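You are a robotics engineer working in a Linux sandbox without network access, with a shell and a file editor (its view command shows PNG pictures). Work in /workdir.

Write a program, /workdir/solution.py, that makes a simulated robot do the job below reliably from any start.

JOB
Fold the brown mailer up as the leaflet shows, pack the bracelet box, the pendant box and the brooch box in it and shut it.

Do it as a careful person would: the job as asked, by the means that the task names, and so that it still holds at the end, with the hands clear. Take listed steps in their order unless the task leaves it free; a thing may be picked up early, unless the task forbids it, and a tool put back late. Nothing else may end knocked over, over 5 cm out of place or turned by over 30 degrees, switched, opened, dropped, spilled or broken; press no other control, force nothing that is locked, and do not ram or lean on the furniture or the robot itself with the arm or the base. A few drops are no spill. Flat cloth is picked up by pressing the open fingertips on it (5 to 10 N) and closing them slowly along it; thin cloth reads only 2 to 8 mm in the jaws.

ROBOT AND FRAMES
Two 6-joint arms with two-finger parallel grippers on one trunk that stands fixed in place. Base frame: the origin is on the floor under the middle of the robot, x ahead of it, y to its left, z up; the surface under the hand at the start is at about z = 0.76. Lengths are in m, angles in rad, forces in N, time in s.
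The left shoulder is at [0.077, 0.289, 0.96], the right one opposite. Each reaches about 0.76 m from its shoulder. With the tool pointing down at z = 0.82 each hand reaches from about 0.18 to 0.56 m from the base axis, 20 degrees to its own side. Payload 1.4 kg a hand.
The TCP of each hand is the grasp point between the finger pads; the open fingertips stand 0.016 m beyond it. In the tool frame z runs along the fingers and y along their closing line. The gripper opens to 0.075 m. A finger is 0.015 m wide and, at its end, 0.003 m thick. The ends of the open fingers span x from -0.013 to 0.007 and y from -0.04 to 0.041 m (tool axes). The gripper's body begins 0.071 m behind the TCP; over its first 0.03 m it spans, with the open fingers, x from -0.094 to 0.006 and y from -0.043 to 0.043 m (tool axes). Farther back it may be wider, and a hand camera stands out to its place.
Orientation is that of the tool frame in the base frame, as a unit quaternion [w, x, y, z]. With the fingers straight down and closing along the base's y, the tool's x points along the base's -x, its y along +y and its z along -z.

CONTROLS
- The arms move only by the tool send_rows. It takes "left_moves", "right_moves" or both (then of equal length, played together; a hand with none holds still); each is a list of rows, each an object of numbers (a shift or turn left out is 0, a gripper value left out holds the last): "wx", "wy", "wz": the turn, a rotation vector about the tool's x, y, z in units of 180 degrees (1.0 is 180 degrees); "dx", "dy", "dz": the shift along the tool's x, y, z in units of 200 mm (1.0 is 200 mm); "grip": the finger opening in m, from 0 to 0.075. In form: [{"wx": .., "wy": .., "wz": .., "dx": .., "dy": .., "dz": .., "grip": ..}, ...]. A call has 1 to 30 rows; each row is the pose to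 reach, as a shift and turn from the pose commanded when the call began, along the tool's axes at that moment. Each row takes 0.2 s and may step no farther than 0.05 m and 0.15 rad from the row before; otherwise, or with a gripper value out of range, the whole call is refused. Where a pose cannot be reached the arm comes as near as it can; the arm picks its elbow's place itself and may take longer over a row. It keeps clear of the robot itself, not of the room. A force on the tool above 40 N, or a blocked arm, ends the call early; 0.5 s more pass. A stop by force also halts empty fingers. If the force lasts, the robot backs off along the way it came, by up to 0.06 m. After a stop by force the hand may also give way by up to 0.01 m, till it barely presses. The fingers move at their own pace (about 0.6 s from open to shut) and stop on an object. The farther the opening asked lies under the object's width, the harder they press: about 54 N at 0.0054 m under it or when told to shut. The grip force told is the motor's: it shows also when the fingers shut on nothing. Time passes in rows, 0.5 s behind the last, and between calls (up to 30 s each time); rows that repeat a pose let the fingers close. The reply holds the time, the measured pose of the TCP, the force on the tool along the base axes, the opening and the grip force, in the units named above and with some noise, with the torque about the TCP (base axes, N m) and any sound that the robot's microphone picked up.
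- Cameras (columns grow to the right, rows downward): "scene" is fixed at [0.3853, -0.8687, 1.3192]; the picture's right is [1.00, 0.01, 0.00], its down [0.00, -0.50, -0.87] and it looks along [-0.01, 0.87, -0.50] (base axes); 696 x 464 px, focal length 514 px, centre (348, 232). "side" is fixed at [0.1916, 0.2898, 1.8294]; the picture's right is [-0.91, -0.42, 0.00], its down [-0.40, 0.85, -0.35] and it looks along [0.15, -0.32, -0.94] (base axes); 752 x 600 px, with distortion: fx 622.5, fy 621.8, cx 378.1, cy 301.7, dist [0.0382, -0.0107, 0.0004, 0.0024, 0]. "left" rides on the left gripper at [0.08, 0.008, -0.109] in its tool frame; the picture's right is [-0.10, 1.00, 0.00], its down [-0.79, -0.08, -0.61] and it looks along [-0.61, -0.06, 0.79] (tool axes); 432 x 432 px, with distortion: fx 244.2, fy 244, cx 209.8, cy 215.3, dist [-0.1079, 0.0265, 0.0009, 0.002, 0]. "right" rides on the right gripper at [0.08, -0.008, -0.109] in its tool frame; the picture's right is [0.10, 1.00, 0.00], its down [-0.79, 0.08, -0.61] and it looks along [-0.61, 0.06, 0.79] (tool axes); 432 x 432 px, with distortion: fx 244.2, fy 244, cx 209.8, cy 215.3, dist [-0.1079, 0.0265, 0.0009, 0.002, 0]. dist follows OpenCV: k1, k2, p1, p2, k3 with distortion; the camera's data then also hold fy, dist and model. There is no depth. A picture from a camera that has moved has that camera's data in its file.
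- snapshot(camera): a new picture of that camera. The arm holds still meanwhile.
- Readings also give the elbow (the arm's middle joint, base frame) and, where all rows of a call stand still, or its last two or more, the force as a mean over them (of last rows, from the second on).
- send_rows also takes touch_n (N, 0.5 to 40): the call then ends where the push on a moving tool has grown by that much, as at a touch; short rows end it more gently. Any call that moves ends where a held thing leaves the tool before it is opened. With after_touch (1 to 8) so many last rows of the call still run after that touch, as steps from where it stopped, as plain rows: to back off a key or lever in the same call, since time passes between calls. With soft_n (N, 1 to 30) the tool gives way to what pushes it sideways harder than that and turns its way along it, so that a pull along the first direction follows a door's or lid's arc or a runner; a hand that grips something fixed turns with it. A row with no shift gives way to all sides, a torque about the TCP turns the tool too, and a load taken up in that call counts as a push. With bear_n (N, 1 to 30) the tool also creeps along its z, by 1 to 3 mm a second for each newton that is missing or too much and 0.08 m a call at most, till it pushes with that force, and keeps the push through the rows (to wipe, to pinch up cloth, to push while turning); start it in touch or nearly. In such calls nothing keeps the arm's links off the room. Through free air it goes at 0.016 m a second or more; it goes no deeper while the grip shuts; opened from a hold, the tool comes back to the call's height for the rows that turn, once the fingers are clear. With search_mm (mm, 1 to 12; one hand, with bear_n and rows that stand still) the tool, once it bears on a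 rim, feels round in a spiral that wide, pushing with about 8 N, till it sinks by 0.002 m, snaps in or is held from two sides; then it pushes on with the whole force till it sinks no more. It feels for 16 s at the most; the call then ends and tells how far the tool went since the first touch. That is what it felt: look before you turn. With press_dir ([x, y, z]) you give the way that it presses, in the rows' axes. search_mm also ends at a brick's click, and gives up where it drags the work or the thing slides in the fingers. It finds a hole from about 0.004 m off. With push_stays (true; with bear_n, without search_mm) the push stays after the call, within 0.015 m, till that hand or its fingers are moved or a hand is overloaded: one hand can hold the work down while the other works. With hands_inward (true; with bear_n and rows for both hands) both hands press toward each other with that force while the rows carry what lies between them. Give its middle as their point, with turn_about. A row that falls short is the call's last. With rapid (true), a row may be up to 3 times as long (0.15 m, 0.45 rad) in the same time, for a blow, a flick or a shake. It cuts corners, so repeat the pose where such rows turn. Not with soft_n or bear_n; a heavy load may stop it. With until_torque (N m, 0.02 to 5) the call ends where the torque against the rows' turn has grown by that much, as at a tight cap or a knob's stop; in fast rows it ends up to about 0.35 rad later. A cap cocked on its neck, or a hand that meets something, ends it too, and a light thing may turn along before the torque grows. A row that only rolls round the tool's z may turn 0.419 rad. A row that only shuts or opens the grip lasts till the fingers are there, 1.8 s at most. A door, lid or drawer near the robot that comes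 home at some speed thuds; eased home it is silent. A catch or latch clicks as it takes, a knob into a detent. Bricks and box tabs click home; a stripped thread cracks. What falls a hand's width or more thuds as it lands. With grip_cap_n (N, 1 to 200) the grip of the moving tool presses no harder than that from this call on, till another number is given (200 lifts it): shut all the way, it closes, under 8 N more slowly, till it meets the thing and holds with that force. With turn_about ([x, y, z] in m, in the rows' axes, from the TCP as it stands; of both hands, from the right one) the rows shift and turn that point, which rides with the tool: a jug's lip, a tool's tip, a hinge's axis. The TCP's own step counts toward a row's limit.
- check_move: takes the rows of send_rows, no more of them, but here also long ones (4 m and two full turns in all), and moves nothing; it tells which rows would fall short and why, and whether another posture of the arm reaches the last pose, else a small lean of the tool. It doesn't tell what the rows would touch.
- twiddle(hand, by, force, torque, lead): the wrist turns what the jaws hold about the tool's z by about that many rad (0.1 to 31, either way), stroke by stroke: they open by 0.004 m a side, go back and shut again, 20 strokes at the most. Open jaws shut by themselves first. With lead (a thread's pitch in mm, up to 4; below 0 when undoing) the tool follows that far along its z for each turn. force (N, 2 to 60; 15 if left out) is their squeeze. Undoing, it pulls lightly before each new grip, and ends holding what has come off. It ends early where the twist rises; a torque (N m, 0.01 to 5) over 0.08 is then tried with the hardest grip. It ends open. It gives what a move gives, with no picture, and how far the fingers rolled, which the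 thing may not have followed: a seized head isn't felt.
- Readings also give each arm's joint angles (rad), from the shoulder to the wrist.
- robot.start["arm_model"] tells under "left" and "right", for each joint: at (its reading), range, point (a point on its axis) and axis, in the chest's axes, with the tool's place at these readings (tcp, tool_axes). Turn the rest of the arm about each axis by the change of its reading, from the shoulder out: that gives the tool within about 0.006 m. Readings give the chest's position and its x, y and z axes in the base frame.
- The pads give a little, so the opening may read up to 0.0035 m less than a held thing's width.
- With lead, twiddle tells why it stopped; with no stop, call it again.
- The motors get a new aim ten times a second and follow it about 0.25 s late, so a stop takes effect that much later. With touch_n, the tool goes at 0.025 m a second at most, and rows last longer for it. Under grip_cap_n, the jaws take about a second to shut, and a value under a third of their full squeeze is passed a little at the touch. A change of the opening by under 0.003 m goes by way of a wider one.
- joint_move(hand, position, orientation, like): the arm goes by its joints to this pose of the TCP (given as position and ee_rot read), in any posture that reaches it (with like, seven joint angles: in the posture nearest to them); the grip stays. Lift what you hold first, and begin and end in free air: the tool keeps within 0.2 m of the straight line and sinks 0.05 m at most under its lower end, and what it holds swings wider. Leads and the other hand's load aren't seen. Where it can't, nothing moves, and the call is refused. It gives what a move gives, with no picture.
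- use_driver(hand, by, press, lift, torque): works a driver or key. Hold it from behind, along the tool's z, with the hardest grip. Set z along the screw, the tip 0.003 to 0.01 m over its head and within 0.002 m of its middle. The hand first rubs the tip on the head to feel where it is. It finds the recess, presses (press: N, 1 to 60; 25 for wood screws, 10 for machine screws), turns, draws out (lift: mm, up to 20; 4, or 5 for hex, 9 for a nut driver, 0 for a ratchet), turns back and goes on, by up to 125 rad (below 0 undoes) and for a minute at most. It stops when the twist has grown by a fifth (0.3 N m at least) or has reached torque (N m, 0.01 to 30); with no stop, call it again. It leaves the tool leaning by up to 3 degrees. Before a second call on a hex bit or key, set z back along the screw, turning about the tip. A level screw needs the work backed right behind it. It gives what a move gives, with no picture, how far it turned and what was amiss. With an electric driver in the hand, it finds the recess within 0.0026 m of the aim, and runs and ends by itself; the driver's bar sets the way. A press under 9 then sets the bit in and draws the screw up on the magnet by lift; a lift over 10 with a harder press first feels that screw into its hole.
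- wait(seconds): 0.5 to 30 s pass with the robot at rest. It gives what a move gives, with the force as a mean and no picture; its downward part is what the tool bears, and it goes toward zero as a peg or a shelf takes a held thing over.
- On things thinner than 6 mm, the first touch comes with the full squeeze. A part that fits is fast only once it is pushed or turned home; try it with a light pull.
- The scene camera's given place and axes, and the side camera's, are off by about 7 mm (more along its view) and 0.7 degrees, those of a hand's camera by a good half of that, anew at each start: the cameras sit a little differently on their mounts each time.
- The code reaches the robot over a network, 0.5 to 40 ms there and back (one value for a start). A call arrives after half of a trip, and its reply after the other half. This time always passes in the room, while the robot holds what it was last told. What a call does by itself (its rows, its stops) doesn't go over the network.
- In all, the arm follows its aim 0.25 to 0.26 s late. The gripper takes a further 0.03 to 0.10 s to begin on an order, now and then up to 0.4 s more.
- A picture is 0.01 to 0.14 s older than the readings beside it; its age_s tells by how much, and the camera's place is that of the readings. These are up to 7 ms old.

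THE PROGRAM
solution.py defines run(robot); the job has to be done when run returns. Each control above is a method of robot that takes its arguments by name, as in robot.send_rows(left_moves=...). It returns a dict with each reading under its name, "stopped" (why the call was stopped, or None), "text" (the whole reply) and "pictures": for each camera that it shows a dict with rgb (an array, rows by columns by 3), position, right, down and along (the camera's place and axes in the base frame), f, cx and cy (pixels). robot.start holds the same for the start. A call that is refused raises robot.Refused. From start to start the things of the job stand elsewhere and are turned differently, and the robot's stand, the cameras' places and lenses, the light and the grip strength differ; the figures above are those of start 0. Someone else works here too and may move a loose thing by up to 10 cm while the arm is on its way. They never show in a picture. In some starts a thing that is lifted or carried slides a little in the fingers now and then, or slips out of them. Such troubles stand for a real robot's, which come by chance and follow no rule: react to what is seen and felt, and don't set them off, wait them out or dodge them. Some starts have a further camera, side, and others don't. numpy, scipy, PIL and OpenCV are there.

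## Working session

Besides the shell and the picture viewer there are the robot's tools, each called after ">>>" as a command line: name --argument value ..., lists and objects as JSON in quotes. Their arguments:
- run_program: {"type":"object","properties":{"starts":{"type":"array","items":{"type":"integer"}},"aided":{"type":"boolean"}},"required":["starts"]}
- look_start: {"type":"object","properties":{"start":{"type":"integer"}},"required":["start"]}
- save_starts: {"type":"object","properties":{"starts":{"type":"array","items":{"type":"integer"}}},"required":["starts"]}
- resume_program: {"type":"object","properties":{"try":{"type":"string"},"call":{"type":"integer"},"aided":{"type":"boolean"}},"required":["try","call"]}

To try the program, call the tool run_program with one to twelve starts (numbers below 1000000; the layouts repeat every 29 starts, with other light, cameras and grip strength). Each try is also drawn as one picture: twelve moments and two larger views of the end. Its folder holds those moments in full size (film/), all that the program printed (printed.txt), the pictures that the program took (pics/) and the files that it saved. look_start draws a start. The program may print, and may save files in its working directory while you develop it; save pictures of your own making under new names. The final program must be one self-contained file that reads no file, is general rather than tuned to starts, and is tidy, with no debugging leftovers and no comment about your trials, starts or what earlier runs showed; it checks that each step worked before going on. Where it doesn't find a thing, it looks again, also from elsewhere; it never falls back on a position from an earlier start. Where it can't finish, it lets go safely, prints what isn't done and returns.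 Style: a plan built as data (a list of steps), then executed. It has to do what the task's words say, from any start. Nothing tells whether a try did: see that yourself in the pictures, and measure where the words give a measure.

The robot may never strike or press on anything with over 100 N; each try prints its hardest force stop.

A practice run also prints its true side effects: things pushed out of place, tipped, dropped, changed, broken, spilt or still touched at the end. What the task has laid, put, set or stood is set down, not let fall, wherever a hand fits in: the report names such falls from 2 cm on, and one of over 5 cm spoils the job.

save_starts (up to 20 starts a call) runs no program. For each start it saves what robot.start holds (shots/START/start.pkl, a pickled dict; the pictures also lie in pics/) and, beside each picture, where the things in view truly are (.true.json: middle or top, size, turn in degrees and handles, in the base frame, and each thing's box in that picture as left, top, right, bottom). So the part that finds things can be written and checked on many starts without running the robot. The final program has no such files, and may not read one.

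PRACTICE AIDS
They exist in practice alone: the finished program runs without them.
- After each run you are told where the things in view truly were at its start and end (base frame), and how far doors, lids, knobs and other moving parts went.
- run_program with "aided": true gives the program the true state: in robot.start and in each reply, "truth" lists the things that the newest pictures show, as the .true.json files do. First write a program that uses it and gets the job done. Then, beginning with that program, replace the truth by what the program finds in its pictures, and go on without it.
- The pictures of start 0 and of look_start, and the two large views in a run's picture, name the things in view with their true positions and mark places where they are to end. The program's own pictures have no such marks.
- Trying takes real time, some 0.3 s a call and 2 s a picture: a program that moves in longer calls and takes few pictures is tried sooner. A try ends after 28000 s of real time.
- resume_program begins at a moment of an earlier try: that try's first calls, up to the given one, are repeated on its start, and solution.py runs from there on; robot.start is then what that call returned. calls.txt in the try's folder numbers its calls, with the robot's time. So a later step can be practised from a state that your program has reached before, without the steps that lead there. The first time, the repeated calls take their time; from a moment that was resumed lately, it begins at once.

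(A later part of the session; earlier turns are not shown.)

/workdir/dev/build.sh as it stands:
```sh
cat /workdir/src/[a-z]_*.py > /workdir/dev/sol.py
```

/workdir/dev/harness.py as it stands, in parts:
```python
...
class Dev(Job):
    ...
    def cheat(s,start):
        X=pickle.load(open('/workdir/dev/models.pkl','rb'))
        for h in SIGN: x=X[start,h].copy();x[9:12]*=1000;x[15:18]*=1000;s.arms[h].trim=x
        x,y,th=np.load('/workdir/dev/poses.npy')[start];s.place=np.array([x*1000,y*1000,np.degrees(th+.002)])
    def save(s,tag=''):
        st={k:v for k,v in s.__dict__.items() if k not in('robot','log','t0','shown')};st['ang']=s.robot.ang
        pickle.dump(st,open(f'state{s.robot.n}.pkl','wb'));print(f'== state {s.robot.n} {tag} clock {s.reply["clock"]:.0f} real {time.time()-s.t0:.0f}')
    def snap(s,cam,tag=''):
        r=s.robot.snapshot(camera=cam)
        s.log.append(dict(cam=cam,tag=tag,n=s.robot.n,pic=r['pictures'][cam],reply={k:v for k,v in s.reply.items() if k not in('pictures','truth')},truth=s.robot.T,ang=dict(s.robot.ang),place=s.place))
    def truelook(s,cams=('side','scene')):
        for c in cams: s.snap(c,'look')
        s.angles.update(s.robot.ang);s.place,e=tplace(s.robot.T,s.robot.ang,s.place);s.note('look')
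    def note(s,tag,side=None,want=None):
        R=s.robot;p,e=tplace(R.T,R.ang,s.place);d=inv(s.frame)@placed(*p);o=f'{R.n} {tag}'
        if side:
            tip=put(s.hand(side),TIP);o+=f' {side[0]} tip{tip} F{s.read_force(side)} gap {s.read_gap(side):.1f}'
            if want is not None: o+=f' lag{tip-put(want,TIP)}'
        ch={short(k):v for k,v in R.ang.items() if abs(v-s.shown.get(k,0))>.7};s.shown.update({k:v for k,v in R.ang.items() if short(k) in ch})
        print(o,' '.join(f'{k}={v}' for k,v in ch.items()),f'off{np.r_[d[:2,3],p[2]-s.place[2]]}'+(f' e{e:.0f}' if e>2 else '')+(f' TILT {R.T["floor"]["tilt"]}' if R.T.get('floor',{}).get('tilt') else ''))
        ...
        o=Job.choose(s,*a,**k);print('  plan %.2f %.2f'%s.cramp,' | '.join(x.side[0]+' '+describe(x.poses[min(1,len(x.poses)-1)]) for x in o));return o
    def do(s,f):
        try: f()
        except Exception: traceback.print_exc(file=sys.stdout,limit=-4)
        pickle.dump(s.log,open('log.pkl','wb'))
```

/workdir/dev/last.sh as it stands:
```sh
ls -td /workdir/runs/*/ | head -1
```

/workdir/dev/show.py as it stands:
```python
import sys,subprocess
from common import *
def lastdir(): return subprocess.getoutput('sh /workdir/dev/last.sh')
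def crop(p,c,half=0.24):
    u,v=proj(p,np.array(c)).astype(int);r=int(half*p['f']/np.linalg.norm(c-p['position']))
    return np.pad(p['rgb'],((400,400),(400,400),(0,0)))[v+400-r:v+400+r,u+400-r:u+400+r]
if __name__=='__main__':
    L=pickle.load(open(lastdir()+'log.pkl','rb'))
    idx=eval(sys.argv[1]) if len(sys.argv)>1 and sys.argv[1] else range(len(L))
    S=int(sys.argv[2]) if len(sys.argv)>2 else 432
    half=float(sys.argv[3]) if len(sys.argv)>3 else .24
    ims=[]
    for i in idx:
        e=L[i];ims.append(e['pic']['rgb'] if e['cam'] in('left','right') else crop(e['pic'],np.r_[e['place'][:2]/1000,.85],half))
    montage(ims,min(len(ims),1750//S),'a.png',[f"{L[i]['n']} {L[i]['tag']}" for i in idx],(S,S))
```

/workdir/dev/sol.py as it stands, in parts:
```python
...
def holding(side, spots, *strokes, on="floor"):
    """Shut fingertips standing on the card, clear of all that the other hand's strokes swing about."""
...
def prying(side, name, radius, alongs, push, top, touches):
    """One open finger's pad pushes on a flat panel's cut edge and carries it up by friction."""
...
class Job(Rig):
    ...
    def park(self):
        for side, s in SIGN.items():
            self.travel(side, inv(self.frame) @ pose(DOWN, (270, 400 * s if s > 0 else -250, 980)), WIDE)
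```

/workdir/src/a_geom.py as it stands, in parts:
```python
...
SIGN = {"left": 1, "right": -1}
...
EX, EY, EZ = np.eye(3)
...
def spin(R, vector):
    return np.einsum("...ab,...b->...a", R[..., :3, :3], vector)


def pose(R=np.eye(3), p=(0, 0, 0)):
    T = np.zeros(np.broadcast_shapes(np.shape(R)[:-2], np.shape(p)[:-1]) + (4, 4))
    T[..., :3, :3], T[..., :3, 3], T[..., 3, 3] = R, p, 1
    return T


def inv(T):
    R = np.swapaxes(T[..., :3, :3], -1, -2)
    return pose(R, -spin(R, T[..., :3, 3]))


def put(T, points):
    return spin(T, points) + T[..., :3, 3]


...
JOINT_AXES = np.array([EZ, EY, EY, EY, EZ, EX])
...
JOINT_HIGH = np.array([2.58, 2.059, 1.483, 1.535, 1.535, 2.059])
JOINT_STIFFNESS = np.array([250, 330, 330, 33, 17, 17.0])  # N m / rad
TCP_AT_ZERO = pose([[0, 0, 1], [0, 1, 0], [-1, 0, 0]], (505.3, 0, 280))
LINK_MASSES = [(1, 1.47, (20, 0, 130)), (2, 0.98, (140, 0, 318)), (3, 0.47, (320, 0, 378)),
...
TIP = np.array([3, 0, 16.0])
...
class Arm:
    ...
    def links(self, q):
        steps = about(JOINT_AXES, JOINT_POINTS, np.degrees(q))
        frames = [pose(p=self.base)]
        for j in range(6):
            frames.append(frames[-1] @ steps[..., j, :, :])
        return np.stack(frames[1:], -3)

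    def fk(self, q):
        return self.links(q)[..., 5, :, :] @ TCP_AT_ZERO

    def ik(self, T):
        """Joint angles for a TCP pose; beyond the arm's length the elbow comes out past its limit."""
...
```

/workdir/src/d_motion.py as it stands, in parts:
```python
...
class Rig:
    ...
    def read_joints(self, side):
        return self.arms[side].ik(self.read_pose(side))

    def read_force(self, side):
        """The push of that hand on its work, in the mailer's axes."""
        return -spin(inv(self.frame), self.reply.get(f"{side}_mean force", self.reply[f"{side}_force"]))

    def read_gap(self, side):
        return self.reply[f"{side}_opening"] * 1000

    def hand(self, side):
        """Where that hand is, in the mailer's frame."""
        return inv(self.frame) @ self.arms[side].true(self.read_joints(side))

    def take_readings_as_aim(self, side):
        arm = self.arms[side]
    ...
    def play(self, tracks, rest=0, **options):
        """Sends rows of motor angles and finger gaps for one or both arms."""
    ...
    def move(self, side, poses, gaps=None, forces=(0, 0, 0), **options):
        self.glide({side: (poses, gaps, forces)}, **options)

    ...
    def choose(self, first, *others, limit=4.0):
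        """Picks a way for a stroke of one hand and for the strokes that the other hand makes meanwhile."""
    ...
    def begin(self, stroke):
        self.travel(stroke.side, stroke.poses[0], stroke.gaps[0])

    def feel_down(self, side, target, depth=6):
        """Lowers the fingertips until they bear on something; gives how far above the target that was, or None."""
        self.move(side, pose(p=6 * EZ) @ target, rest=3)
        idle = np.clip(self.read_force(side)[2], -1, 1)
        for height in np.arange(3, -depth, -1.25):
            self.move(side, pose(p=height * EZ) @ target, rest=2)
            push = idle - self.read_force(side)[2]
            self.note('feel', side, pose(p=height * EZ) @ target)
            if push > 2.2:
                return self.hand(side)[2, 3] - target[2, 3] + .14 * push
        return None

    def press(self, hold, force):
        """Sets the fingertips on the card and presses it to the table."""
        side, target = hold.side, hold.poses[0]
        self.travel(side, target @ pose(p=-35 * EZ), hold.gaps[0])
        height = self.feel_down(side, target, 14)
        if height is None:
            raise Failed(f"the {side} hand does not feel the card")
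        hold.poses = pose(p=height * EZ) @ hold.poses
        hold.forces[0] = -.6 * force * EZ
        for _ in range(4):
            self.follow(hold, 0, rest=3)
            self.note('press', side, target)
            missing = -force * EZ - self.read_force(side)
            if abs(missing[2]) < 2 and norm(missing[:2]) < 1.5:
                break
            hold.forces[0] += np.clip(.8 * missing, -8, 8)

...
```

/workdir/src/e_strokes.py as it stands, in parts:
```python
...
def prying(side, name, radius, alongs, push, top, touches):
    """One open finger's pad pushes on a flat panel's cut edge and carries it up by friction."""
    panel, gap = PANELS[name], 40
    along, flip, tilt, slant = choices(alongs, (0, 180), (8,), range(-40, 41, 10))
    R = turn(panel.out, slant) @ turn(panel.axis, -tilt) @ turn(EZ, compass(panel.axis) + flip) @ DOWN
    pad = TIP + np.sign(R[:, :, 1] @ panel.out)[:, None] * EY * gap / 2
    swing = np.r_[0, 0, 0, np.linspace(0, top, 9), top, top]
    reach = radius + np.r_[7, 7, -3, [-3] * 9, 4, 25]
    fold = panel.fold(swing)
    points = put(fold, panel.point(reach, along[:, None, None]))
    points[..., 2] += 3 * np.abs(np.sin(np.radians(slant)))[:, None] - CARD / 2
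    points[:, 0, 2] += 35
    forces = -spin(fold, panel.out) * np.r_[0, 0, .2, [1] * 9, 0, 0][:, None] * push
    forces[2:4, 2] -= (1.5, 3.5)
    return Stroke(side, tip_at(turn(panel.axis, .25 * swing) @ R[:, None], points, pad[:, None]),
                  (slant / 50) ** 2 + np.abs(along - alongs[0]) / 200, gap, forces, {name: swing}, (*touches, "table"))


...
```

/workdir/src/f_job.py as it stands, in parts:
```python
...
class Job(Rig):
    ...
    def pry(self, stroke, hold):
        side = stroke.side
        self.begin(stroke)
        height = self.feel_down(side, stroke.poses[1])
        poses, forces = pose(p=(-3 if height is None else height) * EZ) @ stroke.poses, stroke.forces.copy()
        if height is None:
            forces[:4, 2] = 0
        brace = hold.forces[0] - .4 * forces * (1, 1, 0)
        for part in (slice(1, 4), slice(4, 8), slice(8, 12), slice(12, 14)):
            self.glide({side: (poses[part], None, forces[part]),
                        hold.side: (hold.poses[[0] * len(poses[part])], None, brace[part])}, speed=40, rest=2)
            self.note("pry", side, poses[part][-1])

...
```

View /workdir/start0/pics/000_side.png

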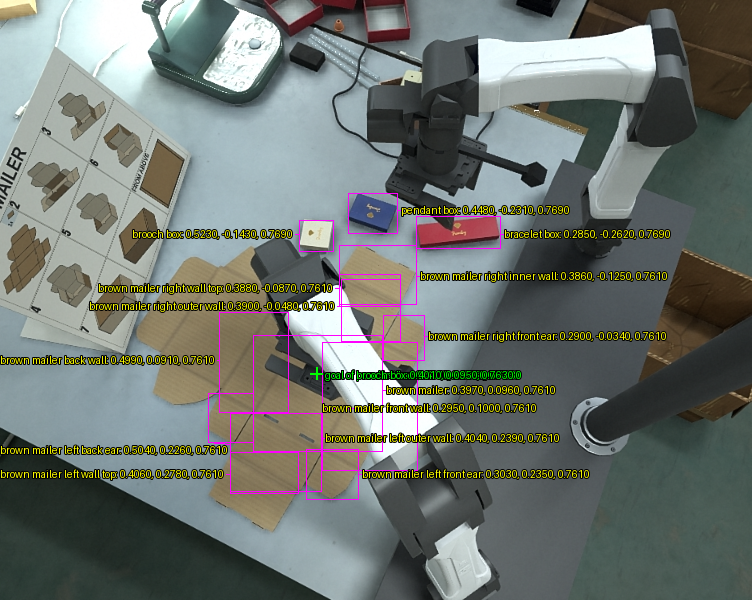

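View /workdir/start0/pics/000_scene.png

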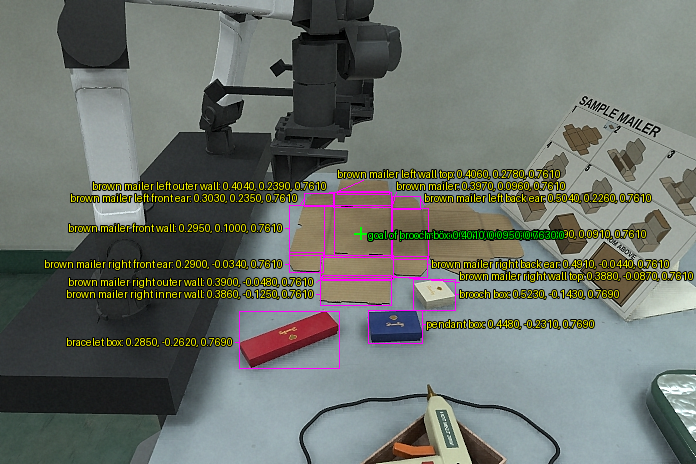

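```bash
cd /workdir; sed -n 1,24p runs/020_start5/out.txt; grep -n "^67 plan" -A22 runs/020_start5/out.txt; ls runs/020_start5 runs/020_start5/film; for d in runs/01[0-9]_start5; do echo $d; grep -c lift $d/out.txt; done
```

```text
4 look  off[0. 0. 0.]
  plan 0.00 0.34 r r-45 l28 t-160 @[ 0 90  4] | l r90 l8 t-0 @[122 122   3] | l r-30 l50 t120 @[215 142   4]
4 plan  off[0. 0. 0.]
7 feel r tip[ 0.5 90.   7.5] F[-0.  -0.4  0.1] gap 0.0 lag[0.5 0.  0.5]  off[ 0. -0.  0.]
8 feel r tip[ 2.  90.5  6.1] F[ 0.1  0.1 -0.3] gap 0.0 lag[2.  0.5 0.4]  off[ 0. -0.  0.]
9 feel r tip[ 1.8 90.7  4.5] F[ 0.3 -0.3  0.1] gap 0.0 lag[1.8 0.7 0. ]  off[ 0. -0.  0.]
10 feel r tip[ 1.4 90.3  3.4] F[-0.6 -1.3 -0.5] gap 0.0 lag[1.4 0.3 0.2]  off[ 0. -0.  0.]
11 feel r tip[ 0.9 90.3  3.1] F[-0.1 -0.9 -1.3] gap 0.0 lag[0.9 0.3 1.2]  off[ 0. -0.  0.]
12 feel r tip[ 1.3 90.1  2.7] F[ 0.9  1.6 -1.4] gap 0.0 lag[1.3 0.1 2. ]  off[ 0. -0.  0.]
13 feel r tip[ 0.8 90.3  2.4] F[ 0.5  0.3 -3.7] gap 0.0 lag[0.8 0.3 2.9]  off[ 0.1 -0.  -0. ]
14 press r tip[ 0.3 87.6 -2.7] F[  3.    5.4 -20.5] gap 0.0 lag[ 0.3 -2.4 -6.7]  off[ 0.1  0.1 -0. ]
15 press r tip[-1.4 83.6 -8.4] F[  3.1   4.8 -26.1] gap 0.0 lag[ -1.4  -6.4 -12.4]  off[ 0.1  0.1 -0. ]
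16 press r tip[-2.7 82.8 -9.4] F[  1.7   3.6 -25. ] gap 0.0 lag[ -2.7  -7.2 -13.4]  off[ 0.1  0.1 -0. ]
17 press r tip[ -2.6  81.9 -11.1] F[  1.    2.  -25.3] gap 0.0 lag[ -2.6  -8.1 -15. ]  off[ 0.1  0.1 -0. ]
20 feel l tip[121.7 121.    7.2] F[ 1.6  0.4 -0.1] gap 40.4 lag[-0.5 -1.   1.4]  off[ 0.1  0.1 -0. ]
21 feel l tip[121.7 121.5   6.4] F[ 0.2 -0.1 -0.5] gap 40.4 lag[-0.5 -0.5  1.9]  off[ 0.1  0.1 -0. ]
22 feel l tip[121.8 121.8   4.6] F[ 0.   0.3 -0.5] gap 40.4 lag[-0.4 -0.2  1.3]  off[ 0.1  0.1 -0. ]
23 feel l tip[122.6 122.3   2.4] F[ 1.7  0.3 -0.1] gap 40.4 lag[0.4 0.3 0.4]  off[ 0.1  0.1 -0. ]
24 feel l tip[122.8 122.1   1.9] F[ 0.3 -0.3 -2.4] gap 40.2 lag[0.6 0.1 1.1]  off[ 0.1  0.1 -0. ]
25 feel l tip[122.8 121.6   1.8] F[ 0.4 -0.1 -3.7] gap 40.2 lag[ 0.6 -0.4  2.3]  off[ 0.1  0.1 -0. ]
26 pry l tip[110.9 122.3   0.5] F[-5.9 -0.3 -7. ] gap 40.6 lag[-1.3  0.3 -1.7]  off[ 0.1  0.1 -0. ]
27 pry l tip[ 70.4 123.6  16.7] F[-1.8  0.2  0.4] gap 40.4 lag[-37.3   1.6  -7.2]  off[ 0.   0.2 -0.1]
28 pry l tip[ 59.8 125.6  29.8] F[-1.   0.2  0.2] gap 40.4 lag[-35.4   3.6 -12.7]  off[ 0.   0.2 -0.1]
29 pry l tip[115.2 121.4  62.3] F[ 1.4 -0.   0.2] gap 40.4 lag[-0.8 -0.6  1.1]  off[ 0.1  0.1 -0. ]
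50:67 plan  off[ 0. -0.  0.]
51-70 feel r tip[15.9 10.6  9.6] F[ 0.   0.5 -0.3] gap 0.0 lag[0.9 0.6 2.6]  off[-0.  0.  0.]
52-71 feel r tip[16.1 11.1  8. ] F[ 0.1  0.9 -0.5] gap 0.0 lag[1.1 1.1 2.3]  off[-0.  0.  0.]
53-72 feel r tip[16.1 10.8  6.4] F[ 0.8  0.9 -0.3] gap 0.0 lag[1.1 0.8 1.9]  off[-0.  0.  0.]
54-73 feel r tip[16.1 12.   5.4] F[0.8 0.8 0.1] gap 0.0 lag[1.1 2.  2.2]  off[-0.  0.  0.]
55-74 feel r tip[16.  11.4  4.2] F[ 0.1  0.1 -0.1] gap 0.0 lag[1.  1.4 2.2]  off[-0.  0.  0.]
56-75 feel r tip[16.  11.4  4.2] F[ 0.1  0.6 -0.2] gap 0.0 lag[1.  1.4 3.5]  off[-0.  0.  0.]
57-76 feel r tip[16.2 11.7  2.9] F[ 0.2  0.4 -1.2] gap 0.0 lag[1.2 1.7 3.4]  off[-0.  0.  0.]
58-77 feel r tip[15.7 11.2  2.5] F[ 0.   1.  -3.2] gap 0.0 lag[0.7 1.2 4.3]  off[-0.  0.  0.]
59-78 press r tip[17.5  7.9 -1.9] F[  0.4   2.  -19.5] gap 0.0 lag[ 2.5 -2.1 -5.9]  off[-0.  0.  0.]
60-79 press r tip[15.9  7.6 -3.3] F[  1.2   2.7 -24.7] gap 0.0 lag[ 0.9 -2.4 -7.2]  off[-0.  0.  0.]
61-80 press r tip[15.7  6.  -5.1] F[  0.1   0.6 -24.5] gap 0.0 lag[ 0.7 -4.  -9. ]  off[-0.  0.  0.]
62-83 feel l tip[-126.    23.3    6.6] F[ 0.2 -0.3 -0.4] gap 39.9 lag[-1.5 -1.7  0.8]  off[-0.  0.  0.]
63-84 feel l tip[-125.1   24.1    5.9] F[ 0.3 -0.4 -0.4] gap 39.9 lag[-0.6 -0.9  1.3]  off[-0.  0.  0.]
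64-85 feel l tip[-124.3   24.4    4.1] F[ 0.1  0.1 -0.5] gap 39.9 lag[ 0.2 -0.6  0.8]  off[-0.  0.  0.]
65-86 feel l tip[-124.8   24.4    2.7] F[-0.5  0.3 -0. ] gap 39.9 lag[-0.3 -0.6  0.6]  off[-0.  0.  0.]
66-87 feel l tip[-125.1   24.5    2.1] F[ 0.4 -0.1 -1.7] gap 39.9 lag[-0.6 -0.5  1.3]  off[-0.  0.  0.]
67-88 feel l tip[-125.5   24.1    1.6] F[  2.3  -2.3 -14.3] gap 39.9 lag[-1.  -0.9  2.1]  off[-0.  0.  0.]
68-89 pry l tip[-112.9   29.4    4.3] F[ 8.9 -0.1  0.3] gap 40.6 lag[1.6 4.4 0.8]  off[-0.  0.  0.]
69-90 pry l tip[-68.2  27.8  34.7] F[ 0.8 -0.2 -0.3] gap 39.9 lag[41.6  2.8  8.7]  off[-0.   0.1  0. ]
70-91 pry l tip[-64.2  30.6  46.1] F[ 0.6  0.1 -0.3] gap 39.9 lag[32.7  5.6  0.8]  off[-0.   0.1  0. ]
71-92 pry l tip[-116.5   25.    64.2] F[-0.7 -0.2  0.1] gap 39.9 lag[1.2 0.  0.3]  off[-0.   0.1  0. ]
72-94 in l tip[-127.1   50.     5.9] F[  4.3  -8.5 -14.6] gap 0.0 lag[-4.6 -0.   1.9]  off[-0.   0.1  0. ]
runs/020_start5:
calls.txt
film
film.png
log.pkl
out.txt
pics
printed.txt
solution.py
state104.pkl
state42.pkl
state67.pkl

runs/020_start5/film:
00_0s.png
01_16s.png
02_27s.png
03_43s.png
04_61s.png
05_77s.png
06_88s.png
07_111s.png
08_124s.png
09_148s.png
10_170s.png
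11_181s.png
runs/010_start5
7
runs/011_start5
4
runs/012_start5
8
runs/013_start5
6
runs/014_start5
8
runs/015_start5
12
runs/016_start5
12
runs/017_start5
1
runs/018_start5
0
runs/019_start5
0
```

```bash
cd /workdir; python3 - <<'E'
import re
p='src/d_motion.py';s=open(p).read()
s=s.replace("""            self.note('feel', side, pose(p=height * EZ) @ target)\n""","").replace("""            self.note('press', side, target)\n""","")
s=s.replace('''        """The push of that hand on its work, in the mailer's axes."""
        return -spin(inv(self.frame), self.reply.get(f"{side}_mean force", self.reply[f"{side}_force"]))
''','''        """The push of that hand on its work, in the mailer's axes."""
        return -spin(inv(self.frame), self.reply.get(f"{side}_mean force", self.reply[f"{side}_force"]))

    def push(self, side, tip=TIP):
        """The push of a fingertip in the mailer's axes, from how far each joint lags behind its aim."""
        arm, q = self.arms[side], self.read_joints(side)
        levers = arm.torques(arm.links(q), put(arm.fk(q), tip), np.eye(3)).T
        torques = (arm.ik(arm.aim) - q) * JOINT_STIFFNESS
        force = np.linalg.lstsq(levers / JOINT_FRICTION[:, None], torques / JOINT_FRICTION, rcond=None)[0]
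        return spin(inv(self.frame), force)
''')
open(p,'w').write(s)
p='src/a_geom.py';s=open(p).read()
s=s.replace("TCP_AT_ZERO =","JOINT_FRICTION = np.array([1, 1, 1, .12, .1, .1])  # N m\nTCP_AT_ZERO =",1)
open(p,'w').write(s)
p='dev/harness.py';s=open(p).read()
s=s.replace("F{s.read_force(side)} gap","F{s.read_force(side)} P{s.push(side)} gap")
open(p,'w').write(s)
E
sh dev/build.sh
cat > solution.py <<'E'
import sys; sys.path.insert(0,'/workdir/dev')
from harness import *
def run(robot):
    j=Dev(robot);j.cheat(5)
    def tq(side):
        a=j.arms[side];q=j.read_joints(side);L=a.links(q);F=-np.array(j.reply[side+'_force']);M=-np.array(j.reply[side+'_wrist_torque'])
        t=a.torques(L,a.fk(q)[:3,3],F)+spin(L,JOINT_AXES)@M
        print('      tau',t.round(2).tolist(),'K',((a.ik(a.aim)-q)*JOINT_STIFFNESS).round(2).tolist())
    def f():
        j.park();j.truelook(('side',))
        side='left';s=1
        pry = prying(side, "front wall", 70.8, (25 * s, 45 * s), 12, 42, ("front wall",))
        hold, pry = j.choose(holding('right', [(x, y * s) for y in (10, -10, -30) for x in (15, 30)], pry), pry)
        j.press(hold,25);j.note('hold','right');tq('right')
        j.begin(pry)
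        P=pry.poses
        for dz in (3,0,-1.5):
            j.move(side,pose(p=dz*EZ)@P[1],rest=2);j.note('down',side,P[1]);tq(side)
        j.move(side,pose(p=-2.5*EZ)@P[1],rest=2);j.note('down',side,P[1]);tq(side)
        h=j.hand(side)[2,3]-P[1][2,3];P=pose(p=h*EZ)@P;j.save('touch')
        j.move(side,pose(p=-.5*EZ)@P[2],speed=20,rest=2);j.note('near',side,P[2]);tq(side);j.snap(side,'near');j.snap('side')
        for k in (4,8,12):
            j.move(side,P[2],forces=(k,0,-2),rest=2);j.note('push',side,P[2]);tq(side)
        j.snap(side,'push');j.snap('side')
        for i in range(4,12):
            j.move(side,P[i],forces=pry.forces[i],speed=15,rest=1);j.note('lift',side,P[i]);tq(side)
        j.snap(side,'lift');j.snap('side')
        j.move(side,P[12:],rest=1);j.note('off',side)
    j.do(f)
E
```

```text
(no output)
```

>>> run_program --starts '[5]' --aided true

```text
start 5: the program ran to its end; ended at 46 s after 39 calls; force stops 0; side effects: sample mailer is still touched; picture: runs/021_start5/film.png
truly, at the start (base frame, m): brown mailer middle [0.383, 0.129, 0.761], turned -98.0 degrees; bracelet box middle [0.332, -0.202, 0.769], turned 156.0 degrees; brown mailer inside top [0.387, 0.128, 0.763], turned -98.0 degrees; pendant box middle [0.534, -0.173, 0.769], turned -10.0 degrees; brooch box middle [0.64, -0.115, 0.769], turned -15.0 degrees; brown mailer right front ear middle [0.264, 0.009, 0.761], turned to -0.0 degrees (shut 90.0, open 0.0); brown mailer front wall middle [0.282, 0.143, 0.761], turned to 0.0 degrees (shut 90.0, open 0.0); brown mailer right outer wall middle [0.363, -0.014, 0.761], turned to 0.0 degrees (shut 90.0, open 0.0); brown mailer right wall top middle [0.357, -0.052, 0.761], turned to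 0.0 degrees (shut 90.0, open 0.0); brown mailer right inner wall middle [0.352, -0.09, 0.761], turned to 0.0 degrees (shut 90.0, open 0.0); brown mailer left front ear middle [0.302, 0.277, 0.761], turned to -0.0 degrees (shut 90.0, open 0.0); brown mailer right back ear middle [0.464, -0.019, 0.761], turned to 0.0 degrees (shut 90.0, open 0.0); brown mailer back wall middle [0.484, 0.115, 0.761], turned to -0.0 degrees (shut 90.0, open 0.0); brown mailer left outer wall middle [0.403, 0.272, 0.761], turned to 0.0 degrees (shut 90.0, open 0.0); brown mailer left wall top middle [0.408, 0.31, 0.761], turned to 0.0 degrees (shut 90.0, open 0.0); brown mailer left back ear middle [0.501, 0.249, 0.761], turned to 0.0 degrees (shut 90.0, open 0.0)
truly, at the end (base frame, m): brown mailer middle [0.383, 0.129, 0.761], turned -98.0 degrees; bracelet box middle [0.332, -0.202, 0.769], turned 156.0 degrees; brown mailer inside top [0.387, 0.128, 0.763], turned -98.0 degrees; pendant box middle [0.534, -0.173, 0.769], turned -10.0 degrees; brooch box middle [0.64, -0.115, 0.769], turned -15.0 degrees; brown mailer front wall middle [0.282, 0.143, 0.761], turned to 0.0 degrees (shut 90.0, open 0.0); brown mailer back wall middle [0.484, 0.115, 0.761], turned to 0.0 degrees (shut 90.0, open 0.0); brown mailer left front ear middle [0.302, 0.277, 0.762], turned to 0.0 degrees (shut 90.0, open 0.0); brown mailer left outer wall middle [0.403, 0.272, 0.761], turned to 0.0 degrees (shut 90.0, open 0.0); brown mailer right outer wall middle [0.363, -0.013, 0.761], turned to 0.0 degrees (shut 90.0, open 0.0); brown mailer left back ear middle [0.502, 0.248, 0.762], turned to 0.0 degrees (shut 90.0, open 0.0); brown mailer right back ear middle [0.464, -0.019, 0.762], turned to 0.0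 degrees (shut 90.0, open 0.0); brown mailer right front ear middle [0.264, 0.01, 0.762], turned to 0.0 degrees (shut 90.0, open 0.0); brown mailer left wall top middle [0.409, 0.31, 0.762], turned to -0.0 degrees (shut 90.0, open 0.0); brown mailer lid middle [0.583, 0.1, 0.761], turned to -0.0 degrees (shut 90.0, open 0.0); brown mailer right wall top middle [0.357, -0.052, 0.762], turned to -0.0 degrees (shut 90.0, open 0.0)
truly, parts that move: brown mailer right front ear turns from 90 (shut) to 0 (open) degrees: -0 at the start, -0 to -0 on the way, 0 at the end; brown mailer front wall turns from 90 (shut) to 0 (open) degrees: 0 at the start, 0 to 9.5 on the way, 0 at the end; brown mailer right outer wall turns from 90 (shut) to 0 (open) degrees: 0 at the start, 0 to 0 on the way, 0 at the end; brown mailer right wall top turns from 90 (shut) to 0 (open) degrees: 0 at the start, 0 to 0 on the way, -0 at the end; brown mailer right inner wall turns from 90 (shut) to 0 (open) degrees: 0 at the start, 0 to 0 on the way, 0 at the end; brown mailer left front ear turns from 90 (shut) to 0 (open) degrees: -0 at the start, -0 to -0 on the way, 0 at the end; brown mailer right back ear turns from 90 (shut) to 0 (open) degrees: 0 at the start, 0 to 0 on the way, 0 at the end; brown mailer back wall turns from 90 (shut) to 0 (open) degrees: -0 at the start, -0 to -0 on the way, 0 at the end
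```

```bash
cd /workdir; cat $(sh dev/last.sh)out.txt; cd dev; python3 show.py "[1,3,5]" 560
```

```text
3 look  off[0. 0. 0.]
  plan 0.00 0.16 r r45 l28 t-80 @[15 10  4] | l r90 l8 t-180 @[-124   25    3]
15 hold r tip[15.   5.  -5.3] F[  0.3   1.1 -25.6] P[  0.   -4.8 -21.1] gap 0.0  off[ 0.1 -0.  -0. ]
      tau [-0.25, 13.37, 6.8, 0.35, -1.84, -0.46] K [0.34, 10.76, 7.0, 1.26, -2.0, -0.59]
17 down l tip[-125.8   25.     5.7] F[ 0.2  0.1 -0.3] P[-0.1  0.3  0.1] gap 40.0 lag[-1.3  0.   2.9]  off[ 0.1 -0.  -0. ]
      tau [-0.01, 0.24, 0.2, 0.05, 0.01, -0.02] K [-0.38, 1.01, -1.68, 0.08, 0.06, -0.02]
18 down l tip[-125.3   24.3    3.4] F[ 0.6 -0.3 -0.7] P[ 1.  -0.9 -4.4] gap 40.0 lag[-0.8 -0.7  0.6]  off[ 0.1 -0.  -0. ]
      tau [-0.16, 0.07, 0.04, -0.0, -0.1, -0.0] K [0.22, 1.16, -0.29, -0.08, 0.06, -0.03]
19 down l tip[-125.1   24.     2.2] F[ 0.7 -0.5 -0.3] P[ 1.9 -2.  -7.8] gap 40.0 lag[-0.6 -1.  -0.5]  off[ 0.1 -0.  -0. ]
      tau [-0.07, -0.14, -0.2, -0.1, -0.07, -0.01] K [0.8, 1.18, 0.84, -0.26, 0.04, 0.01]
20 down l tip[-125.1   25.     1.8] F[ 0.9 -1.1 -7.5] P[  3.1  -3.6 -13.7] gap 39.9 lag[-0.6 -0.  -1. ]  off[ 0.1 -0.  -0. ]
      tau [-0.08, 1.22, 0.57, -0.25, 0.14, -0.06] K [-0.34, 2.36, 0.59, -0.35, 0.04, 0.01]
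== state 20 touch clock 30 real 61
21 near l tip[-124.1   24.9    1.4] F[ 2.8 -1.9 -8.6] P[  6.3  -4.7 -17. ] gap 40.0 lag[-9.6 -0.1 -0.3]  off[ 0.1 -0.  -0. ]
      tau [0.26, 0.82, -0.4, -0.8, 0.47, -0.09] K [1.06, 3.1, -1.16, -1.23, 0.14, 0.05]
24 push l tip[-115.7   26.2    2.3] F[ 2.1  0.3 -1.2] P[  8.   -2.9 -12.4] gap 40.2 lag[-1.2  1.2  0.6]  off[ 0.1 -0.  -0. ]
      tau [0.47, -0.45, -0.8, -0.42, 0.33, -0.07] K [-0.7, 0.52, -0.81, -1.61, 0.36, -0.25]
25 push l tip[-114.6   26.3    2.2] F[ 5.3 -0.2 -4. ] P[ 13.3  -3.2 -12. ] gap 40.4 lag[-0.1  1.3  0.5]  off[ 0.1 -0.  -0. ]
      tau [0.46, 0.05, -1.45, -1.15, 0.42, -0.23] K [-0.16, -1.79, -1.24, -3.02, 0.57, -0.43]
26 push l tip[-113.6   26.4    2.6] F[ 7.7 -0.2 -4. ] P[ 18.7  -4.  -14.3] gap 40.6 lag[0.9 1.4 0.9]  off[ 0.1 -0.  -0. ]
      tau [0.63, -0.72, -2.49, -1.63, 0.5, -0.3] K [0.43, -2.4, -3.06, -4.3, 0.77, -0.61]
29 lift l tip[-112.8   26.3    7.8] F[7.5 1.4 1.8] P[17.  -2.7 -7.8] gap 40.6 lag[1.4 1.3 0.3] fw=4.4 off[ 0. -0. -0.]
      tau [1.02, -1.72, -3.47, -1.82, 0.53, -0.32] K [0.9, -3.09, -3.94, -4.15, 0.66, -0.51]
30 lift l tip[-112.    26.5   13.5] F[6.7 1.6 2.8] P[16.7 -2.5 -9. ] gap 40.6 lag[1.2 1.5 0.3] fw=9.5 off[ 0.2  0.  -0. ]
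      tau [1.01, -1.74, -3.27, -1.63, 0.48, -0.31] K [0.41, -2.74, -3.62, -4.07, 0.7, -0.55]
31 lift l tip[-77.4  25.9  25.6] F[ 0.4 -0.6 -0.1] P[2.  0.5 0.3] gap 40.0 lag[34.4  0.9  6.8] fw=0.0 off[ 0.2  0.1 -0.2]
      tau [-0.12, -0.03, -0.16, -0.09, -0.07, -0.0] K [-0.6, -1.11, 0.15, -0.45, 0.19, -0.25]
32 lift l tip[-72.6  27.   30.4] F[ 0.9  0.9 -0.2] P[-0.8  1.   2.3] gap 40.0 lag[37.2  2.   6.1]  off[ 0.2  0.1 -0.2]
      tau [0.3, -0.03, -0.21, -0.13, 0.21, -0.01] K [-0.67, -0.12, -0.8, 0.17, 0.07, -0.12]
33 lift l tip[-73.   27.9  33.6] F[ 0.8  0.2 -0.2] P[-1.   0.5  2.5] gap 40.0 lag[34.3  2.9  4.1]  off[ 0.2  0.1 -0.2]
      tau [0.13, -0.02, -0.22, -0.13, 0.09, -0.03] K [0.5, 0.94, -2.22, 0.18, -0.04, 0.02]
34 lift l tip[-71.2  28.9  36.7] F[-0.5  0.4  0.1] P[-2.   1.2  4.4] gap 40.0 lag[33.1  3.9  2.3]  off[ 0.2  0.1 -0.2]
      tau [0.06, 0.12, 0.27, 0.19, 0.02, 0.04] K [-0.23, 1.49, -3.61, 0.45, -0.0, 0.07]
35 lift l tip[-70.   28.7  40.3] F[ 0.4 -0.6 -0. ] P[-0.3  0.3  1.3] gap 40.0 lag[30.9  3.7  1.2]  off[ 0.2  0.1 -0.2]
      tau [-0.12, -0.05, -0.18, -0.1, -0.06, -0.01] K [0.56, -0.07, -0.31, 0.06, -0.01, 0.0]
36 lift l tip[-67.7  30.1  43. ] F[ 1.6 -0.4  0.5] P[-1.1  0.4  1.8] gap 40.0 lag[29.2  5.1 -0.4]  off[ 0.2  0.1 -0.2]
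      tau [0.03, -0.35, -0.75, -0.39, -0.06, -0.06] K [-0.03, 1.06, -1.85, 0.28, -0.04, 0.06]
39 off l tip[-115.8   25.1   62.1] F[-0.2 -0.4  0.2] P[-0.2 -0.3 -0. ] gap 40.0  off[ 0.2  0.1 -0.2]
```

View /workdir/tmp/a.png

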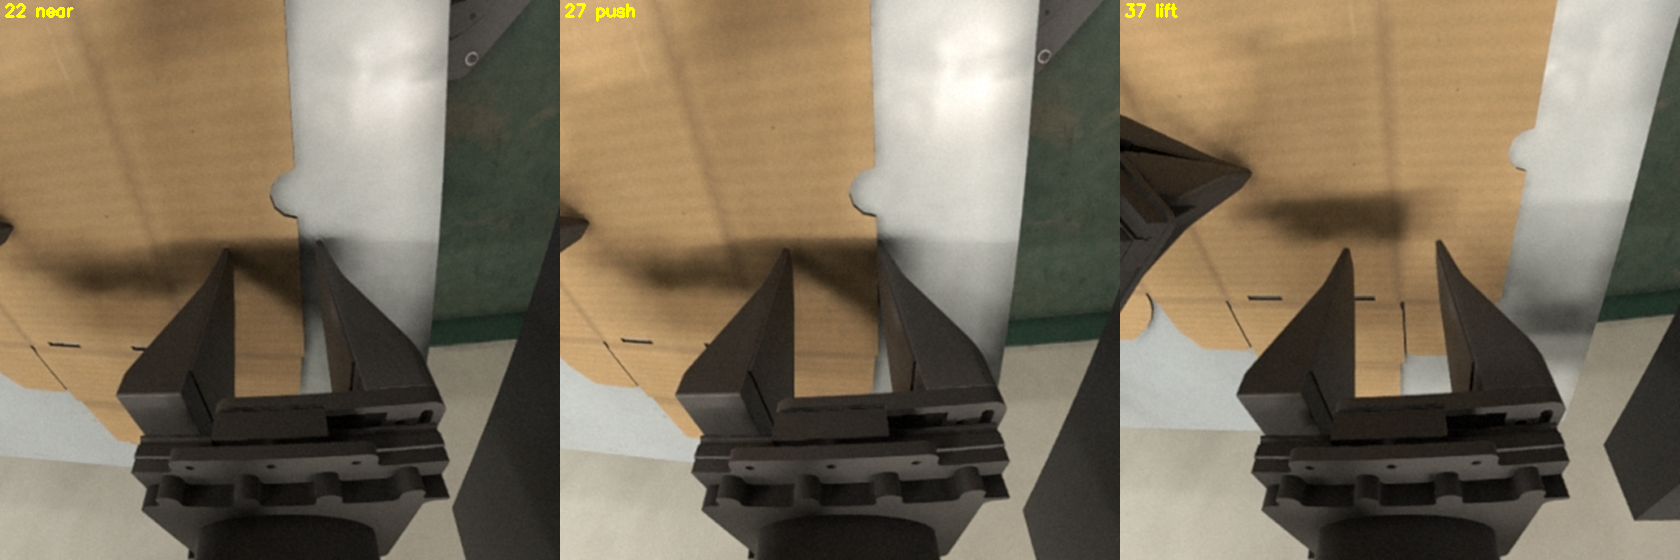

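```bash
cd /workdir; python3 - <<'E'
import re
p='src/d_motion.py';s=open(p).read()
s=re.sub(r'    def push\(self.*?\n\n','',s,flags=re.S,count=1)
s=s.replace('''            push = idle - self.read_force(side)[2]
            if push > 2.2:
                return self.hand(side)[2, 3] - target[2, 3] + .14 * push''','''            if idle - self.read_force(side)[2] > 2.2:
                return self.hand(side)[2, 3] - target[2, 3]''')
s=s.replace("np.arange(3, -depth, -1.25)","np.arange(.5, -depth, -1.5)")
open(p,'w').write(s)
p='src/a_geom.py';s=open(p).read()
s=s.replace("JOINT_FRICTION = np.array([1, 1, 1, .12, .1, .1])  # N m\n","").replace("33, 17, 17.0]","14, 15, 12.0]")
open(p,'w').write(s)
p='dev/harness.py';s=open(p).read()
s=s.replace(" P{s.push(side)} gap"," gap")
s=s.replace("""    def do(s,f):""","""    def play(s,*a,**k):
        try: Job.play(s,*a,**k)
        finally: s.trace.append(({h:s.arms[h].aim for h in SIGN},{k:v for k,v in s.reply.items() if k not in('pictures','truth','text')}))
    trace=[]
    def do(s,f):""").replace("        pickle.dump(s.log,open('log.pkl','wb'))","        pickle.dump(s.log,open('log.pkl','wb'));pickle.dump(s.trace,open('trace.pkl','wb'))")
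open(p,'w').write(s)
p='src/f_job.py';s=open(p).read()
s=s.replace("(slice(1, 4), slice(4, 8), slice(8, 12), slice(12, 14))","(slice(2, 3), slice(3, 4), slice(4, 8), slice(8, 12), slice(12, 14))").replace("speed=40, rest=2)","speed=30, rest=1)")
open(p,'w').write(s)
p='src/e_strokes.py';s=open(p).read()
s=s.replace("np.r_[0, 0, .2, [1] * 9, 0, 0]","np.r_[0, 0, .25, [1] * 9, 0, 0]").replace("(1.5, 3.5)","(2, 3)")
open(p,'w').write(s)
E
sh dev/build.sh
cat > solution.py <<'E'
import sys; sys.path.insert(0,'/workdir/dev')
from harness import *
def run(robot):
    j=Dev(robot);j.cheat(5)
    def f():
        j.park();j.truelook()
        for fn,side in (('back_wall','left'),('back_over','right'),('front_wall','left')):
            getattr(j,fn)(side);j.park();j.truelook();j.save(fn)
    j.do(f)
E
```

```text
(no output)
```

>>> run_program --starts '[5]' --aided true

```text
start 5: the program ran to its end; ended at 165 s after 87 calls; force stops 0; side effects: none; picture: runs/022_start5/film.png
truly, at the start (base frame, m): brown mailer middle [0.383, 0.129, 0.761], turned -98.0 degrees; bracelet box middle [0.332, -0.202, 0.769], turned 156.0 degrees; brown mailer inside top [0.387, 0.128, 0.763], turned -98.0 degrees; pendant box middle [0.534, -0.173, 0.769], turned -10.0 degrees; brooch box middle [0.64, -0.115, 0.769], turned -15.0 degrees; brown mailer right front ear middle [0.264, 0.009, 0.761], turned to -0.0 degrees (shut 90.0, open 0.0); brown mailer front wall middle [0.282, 0.143, 0.761], turned to 0.0 degrees (shut 90.0, open 0.0); brown mailer right outer wall middle [0.363, -0.014, 0.761], turned to 0.0 degrees (shut 90.0, open 0.0); brown mailer right wall top middle [0.357, -0.052, 0.761], turned to 0.0 degrees (shut 90.0, open 0.0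); brown mailer right inner wall middle [0.352, -0.09, 0.761], turned to 0.0 degrees (shut 90.0, open 0.0); brown mailer left front ear middle [0.302, 0.277, 0.761], turned to -0.0 degrees (shut 90.0, open 0.0); brown mailer right back ear middle [0.464, -0.019, 0.761], turned to 0.0 degrees (shut 90.0, open 0.0); brown mailer back wall middle [0.484, 0.115, 0.761], turned to -0.0 degrees (shut 90.0, open 0.0); brown mailer left outer wall middle [0.403, 0.272, 0.761], turned to 0.0 degrees (shut 90.0, open 0.0); brown mailer left wall top middle [0.408, 0.31, 0.761], turned to 0.0 degrees (shut 90.0, open 0.0); brown mailer left back ear middle [0.501, 0.249, 0.761], turned to 0.0 degrees (shut 90.0, open 0.0)
truly, at the end (base frame, m): brown mailer middle [0.384, 0.129, 0.761], turned -99.0 degrees; bracelet box middle [0.332, -0.202, 0.769], turned 156.0 degrees; brown mailer inside top [0.388, 0.129, 0.763], turned -99.0 degrees; pendant box middle [0.534, -0.173, 0.769], turned -10.0 degrees; brooch box middle [0.64, -0.115, 0.769], turned -15.0 degrees; brown mailer left front ear middle [0.305, 0.278, 0.762], turned to 0.0 degrees (shut 90.0, open 0.0); brown mailer left inner wall middle [0.418, 0.348, 0.762], turned to 0.3 degrees (shut 90.0, open 0.0); brown mailer left wall top middle [0.412, 0.31, 0.762], turned to -0.3 degrees (shut 90.0, open 0.0); brown mailer right inner wall middle [0.35, -0.089, 0.762], turned to -0.0 degrees (shut 90.0, open 0.0); brown mailer left outer wall middle [0.406, 0.272, 0.762], turned to 0.1 degrees (shut 90.0, open 0.0); brown mailer right wall top middle [0.356, -0.051, 0.762], turned to -0.0 degrees (shut 90.0, open 0.0); brown mailer right outer wall middle [0.362, -0.013, 0.762], turned to 0.1 degrees (shut 90.0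, open 0.0); brown mailer front wall middle [0.283, 0.145, 0.762], turned to 0.0 degrees (shut 90.0, open 0.0); glue gun trigger middle [0.501, -0.444, 0.813], turned to -0.0 degrees (shut 0.0, open 20.0); brown mailer right front ear middle [0.264, 0.011, 0.762], turned to 0.1 degrees (shut 90.0, open 0.0); glue gun middle [0.483, -0.425, 0.816], turned 98.0 degrees
truly, parts that move: brown mailer right front ear turns from 90 (shut) to 0 (open) degrees: -0 at the start, -0 to 0.1 on the way, 0.1 at the end; brown mailer front wall turns from 90 (shut) to 0 (open) degrees: 0 at the start, 0 to 0.1 on the way, 0 at the end; brown mailer right outer wall turns from 90 (shut) to 0 (open) degrees: 0 at the start, 0 to 0.1 on the way, 0.1 at the end; brown mailer right wall top turns from 90 (shut) to 0 (open) degrees: 0 at the start, 0 to 0 on the way, -0 at the end; brown mailer right inner wall turns from 90 (shut) to 0 (open) degrees: 0 at the start, 0 to 0 on the way, -0 at the end; brown mailer left front ear turns from 90 (shut) to 0 (open) degrees: -0 at the start, -0 to -0 on the way, 0 at the end; brown mailer right back ear turns from 90 (shut) to 0 (open) degrees: 0 at the start, 0 to 0 on the way, 0 at the end; brown mailer back wall turns from 90 (shut) to 0 (open) degrees: -0 at the start, -0 to 0.2 on the way, 0 at the end
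```

```bash
cd /workdir; cat $(sh dev/last.sh)out.txt; cd dev; python3 show.py "range(2,len(L))" 432
```

```text
4 look  off[0. 0. 0.]
  plan 0.02 0.36 r r-45 l28 t-160 @[ 0 90  4] | l r90 l8 t-0 @[122 122   3] | l r-30 l50 t120 @[215 142   4]
4 plan  off[0. 0. 0.]
19 pry l tip[115.4 121.5   1.5] F[-4.1  0.2 -5.3] gap 40.6 lag[ 3.2 -0.5 -0.9]  off[ 0.   0.2 -0.1]
20 pry l tip[109.1 123.3   0.9] F[-10.3   0.2  -5. ] gap 41.3 lag[-3.1  1.3 -1.5]  off[ 0.   0.2 -0.1]
21 pry l tip[ 46.2 121.2  23. ] F[-1.3 -0.3  0.2] gap 40.4 lag[-61.4  -0.8  -1.1]  off[ 0.   0.3 -0.1]
22 pry l tip[ 36.7 123.8  32.9] F[-0.4 -0.7  0.8] gap 40.4 lag[-58.5   1.8  -9.7]  off[ 0.   0.3 -0.1]
23 pry l tip[115.7 122.5  61. ] F[ 1.7 -0.3 -0.3] gap 40.4 lag[-0.3  0.5 -0.3]  off[ 0.   0.3 -0. ]
25 in l tip[215.6 149.5   3.8] F[ 1.7 -5.5 -5.5] gap 0.0 lag[ 1.1  7.5 -0.2]  off[-0.8  0.1 -0.6]
26 half l tip[186.9 141.   86.5] F[-1.8 -0.4  0.2] gap 0.0 lag[-1.1 -1.   0.5]  off[-1.   0.1 -0.6]
28 top l tip[ 78.2 140.4 145.5] F[-0.8 -0.2 -0. ] gap 0.0 lag[-4.2 -1.6 -3.1]  off[-1.   0.1 -0.6]
29 back l tip[185.9 140.6  86.4] F[ 2.   1.5 -0.1] gap 0.0 lag[-2.1 -1.4  0.4]  off[-1.   0.1 -0.6]
36 look  off[-0. -0. -0.]
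== state 36 back_wall clock 67 real 138
  plan 0.00 0.00 l r-0 l0 t-180 @[ 10 215   3] | r r-60 l50 t-90 @[ 196 -142   73]
36 plan  off[-0. -0. -0.]
45 in r tip[ 195.7 -141.7   74.9] F[ 1.4  0.5 -0.3] gap 0.0 lag[-0.5  0.3  2.1]  off[-0.1  0.  -0.1]
46 half r tip[ 101.4 -139.9  146.1] F[-1.1 -0.3  0.3] gap 0.0 lag[-4.2  2.1  2. ]  off[-0.1  0.  -0. ]
48 top r tip[ -46.  -142.8   97.5] F[ 0.   0.1 -0.4] gap 0.0 lag[-1.1 -0.8 -1.3]  off[-0. -0. -0.]
49 back r tip[ 105.8 -141.6  144.2] F[0.8 0.3 0.3] gap 0.0 lag[0.2 0.4 0. ]  off[-0.1  0.  -0. ]
56 look  off[-0. -0. -0.]
== state 56 back_over clock 107 real 214
  plan 0.02 0.66 r r45 l28 t-80 @[15 10  4] | l r90 l8 t-180 @[-124   25    3] | l r90 l25 t110 @[-123   50    4]
56 plan  off[-0. -0. -0.]
71 pry l tip[-124.1   26.     1. ] F[  6.3  -3.4 -16.1] gap 40.4 lag[-9.6  1.  -0.9]  off[ 0.1 -0.  -0.1]
72 pry l tip[-109.3   25.5    3.3] F[13.1 -1.4 -5.6] gap 41.1 lag[5.2 0.5 1.4]  off[ 2.  -0.  -0.2]
73 pry l tip[-44.5  21.8  38.2] F[-0.5 -1.   0.3] gap 39.9 lag[65.4 -3.2 13.8]  off[ 2.  -0.  -0.2]
74 pry l tip[-40.   27.6  48.1] F[ 1.2 -0.  -0.1] gap 39.9 lag[56.9  2.6  4.5]  off[ 2.  -0.  -0.2]
75 pry l tip[-116.8   25.8   61. ] F[-1.  -0.7  0.1] gap 39.9 lag[ 0.9  0.8 -1.4]  off[ 2.  -0.  -0.2]
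77 in l tip[-130.2   48.7    5.9] F[  4.7  -9.4 -16.5] gap 0.0 lag[-7.6 -1.3  1.9]  off[ 2.  -0.  -0.2]
78 half l tip[-84.7  49.6  52.8] F[ 0.9  0.  -0.3] gap 0.0 lag[13.3 -0.4  5. ]  off[ 2.  -0.  -0.2]
80 top l tip[-18.3  53.6  37.8] F[ 0.5  0.1 -0.2] gap 0.0 lag[ 7.2  3.6 -1.9]  off[ 2.  -0.  -0.2]
81 back l tip[-98.9  50.1  47.5] F[-0.3 -0.6  0.3] gap 0.0 lag[-0.9  0.1 -0.3]  off[ 2.  -0.  -0.2]
87 look  off[-0. -0. -0.]
== state 87 front_wall clock 165 real 324
```

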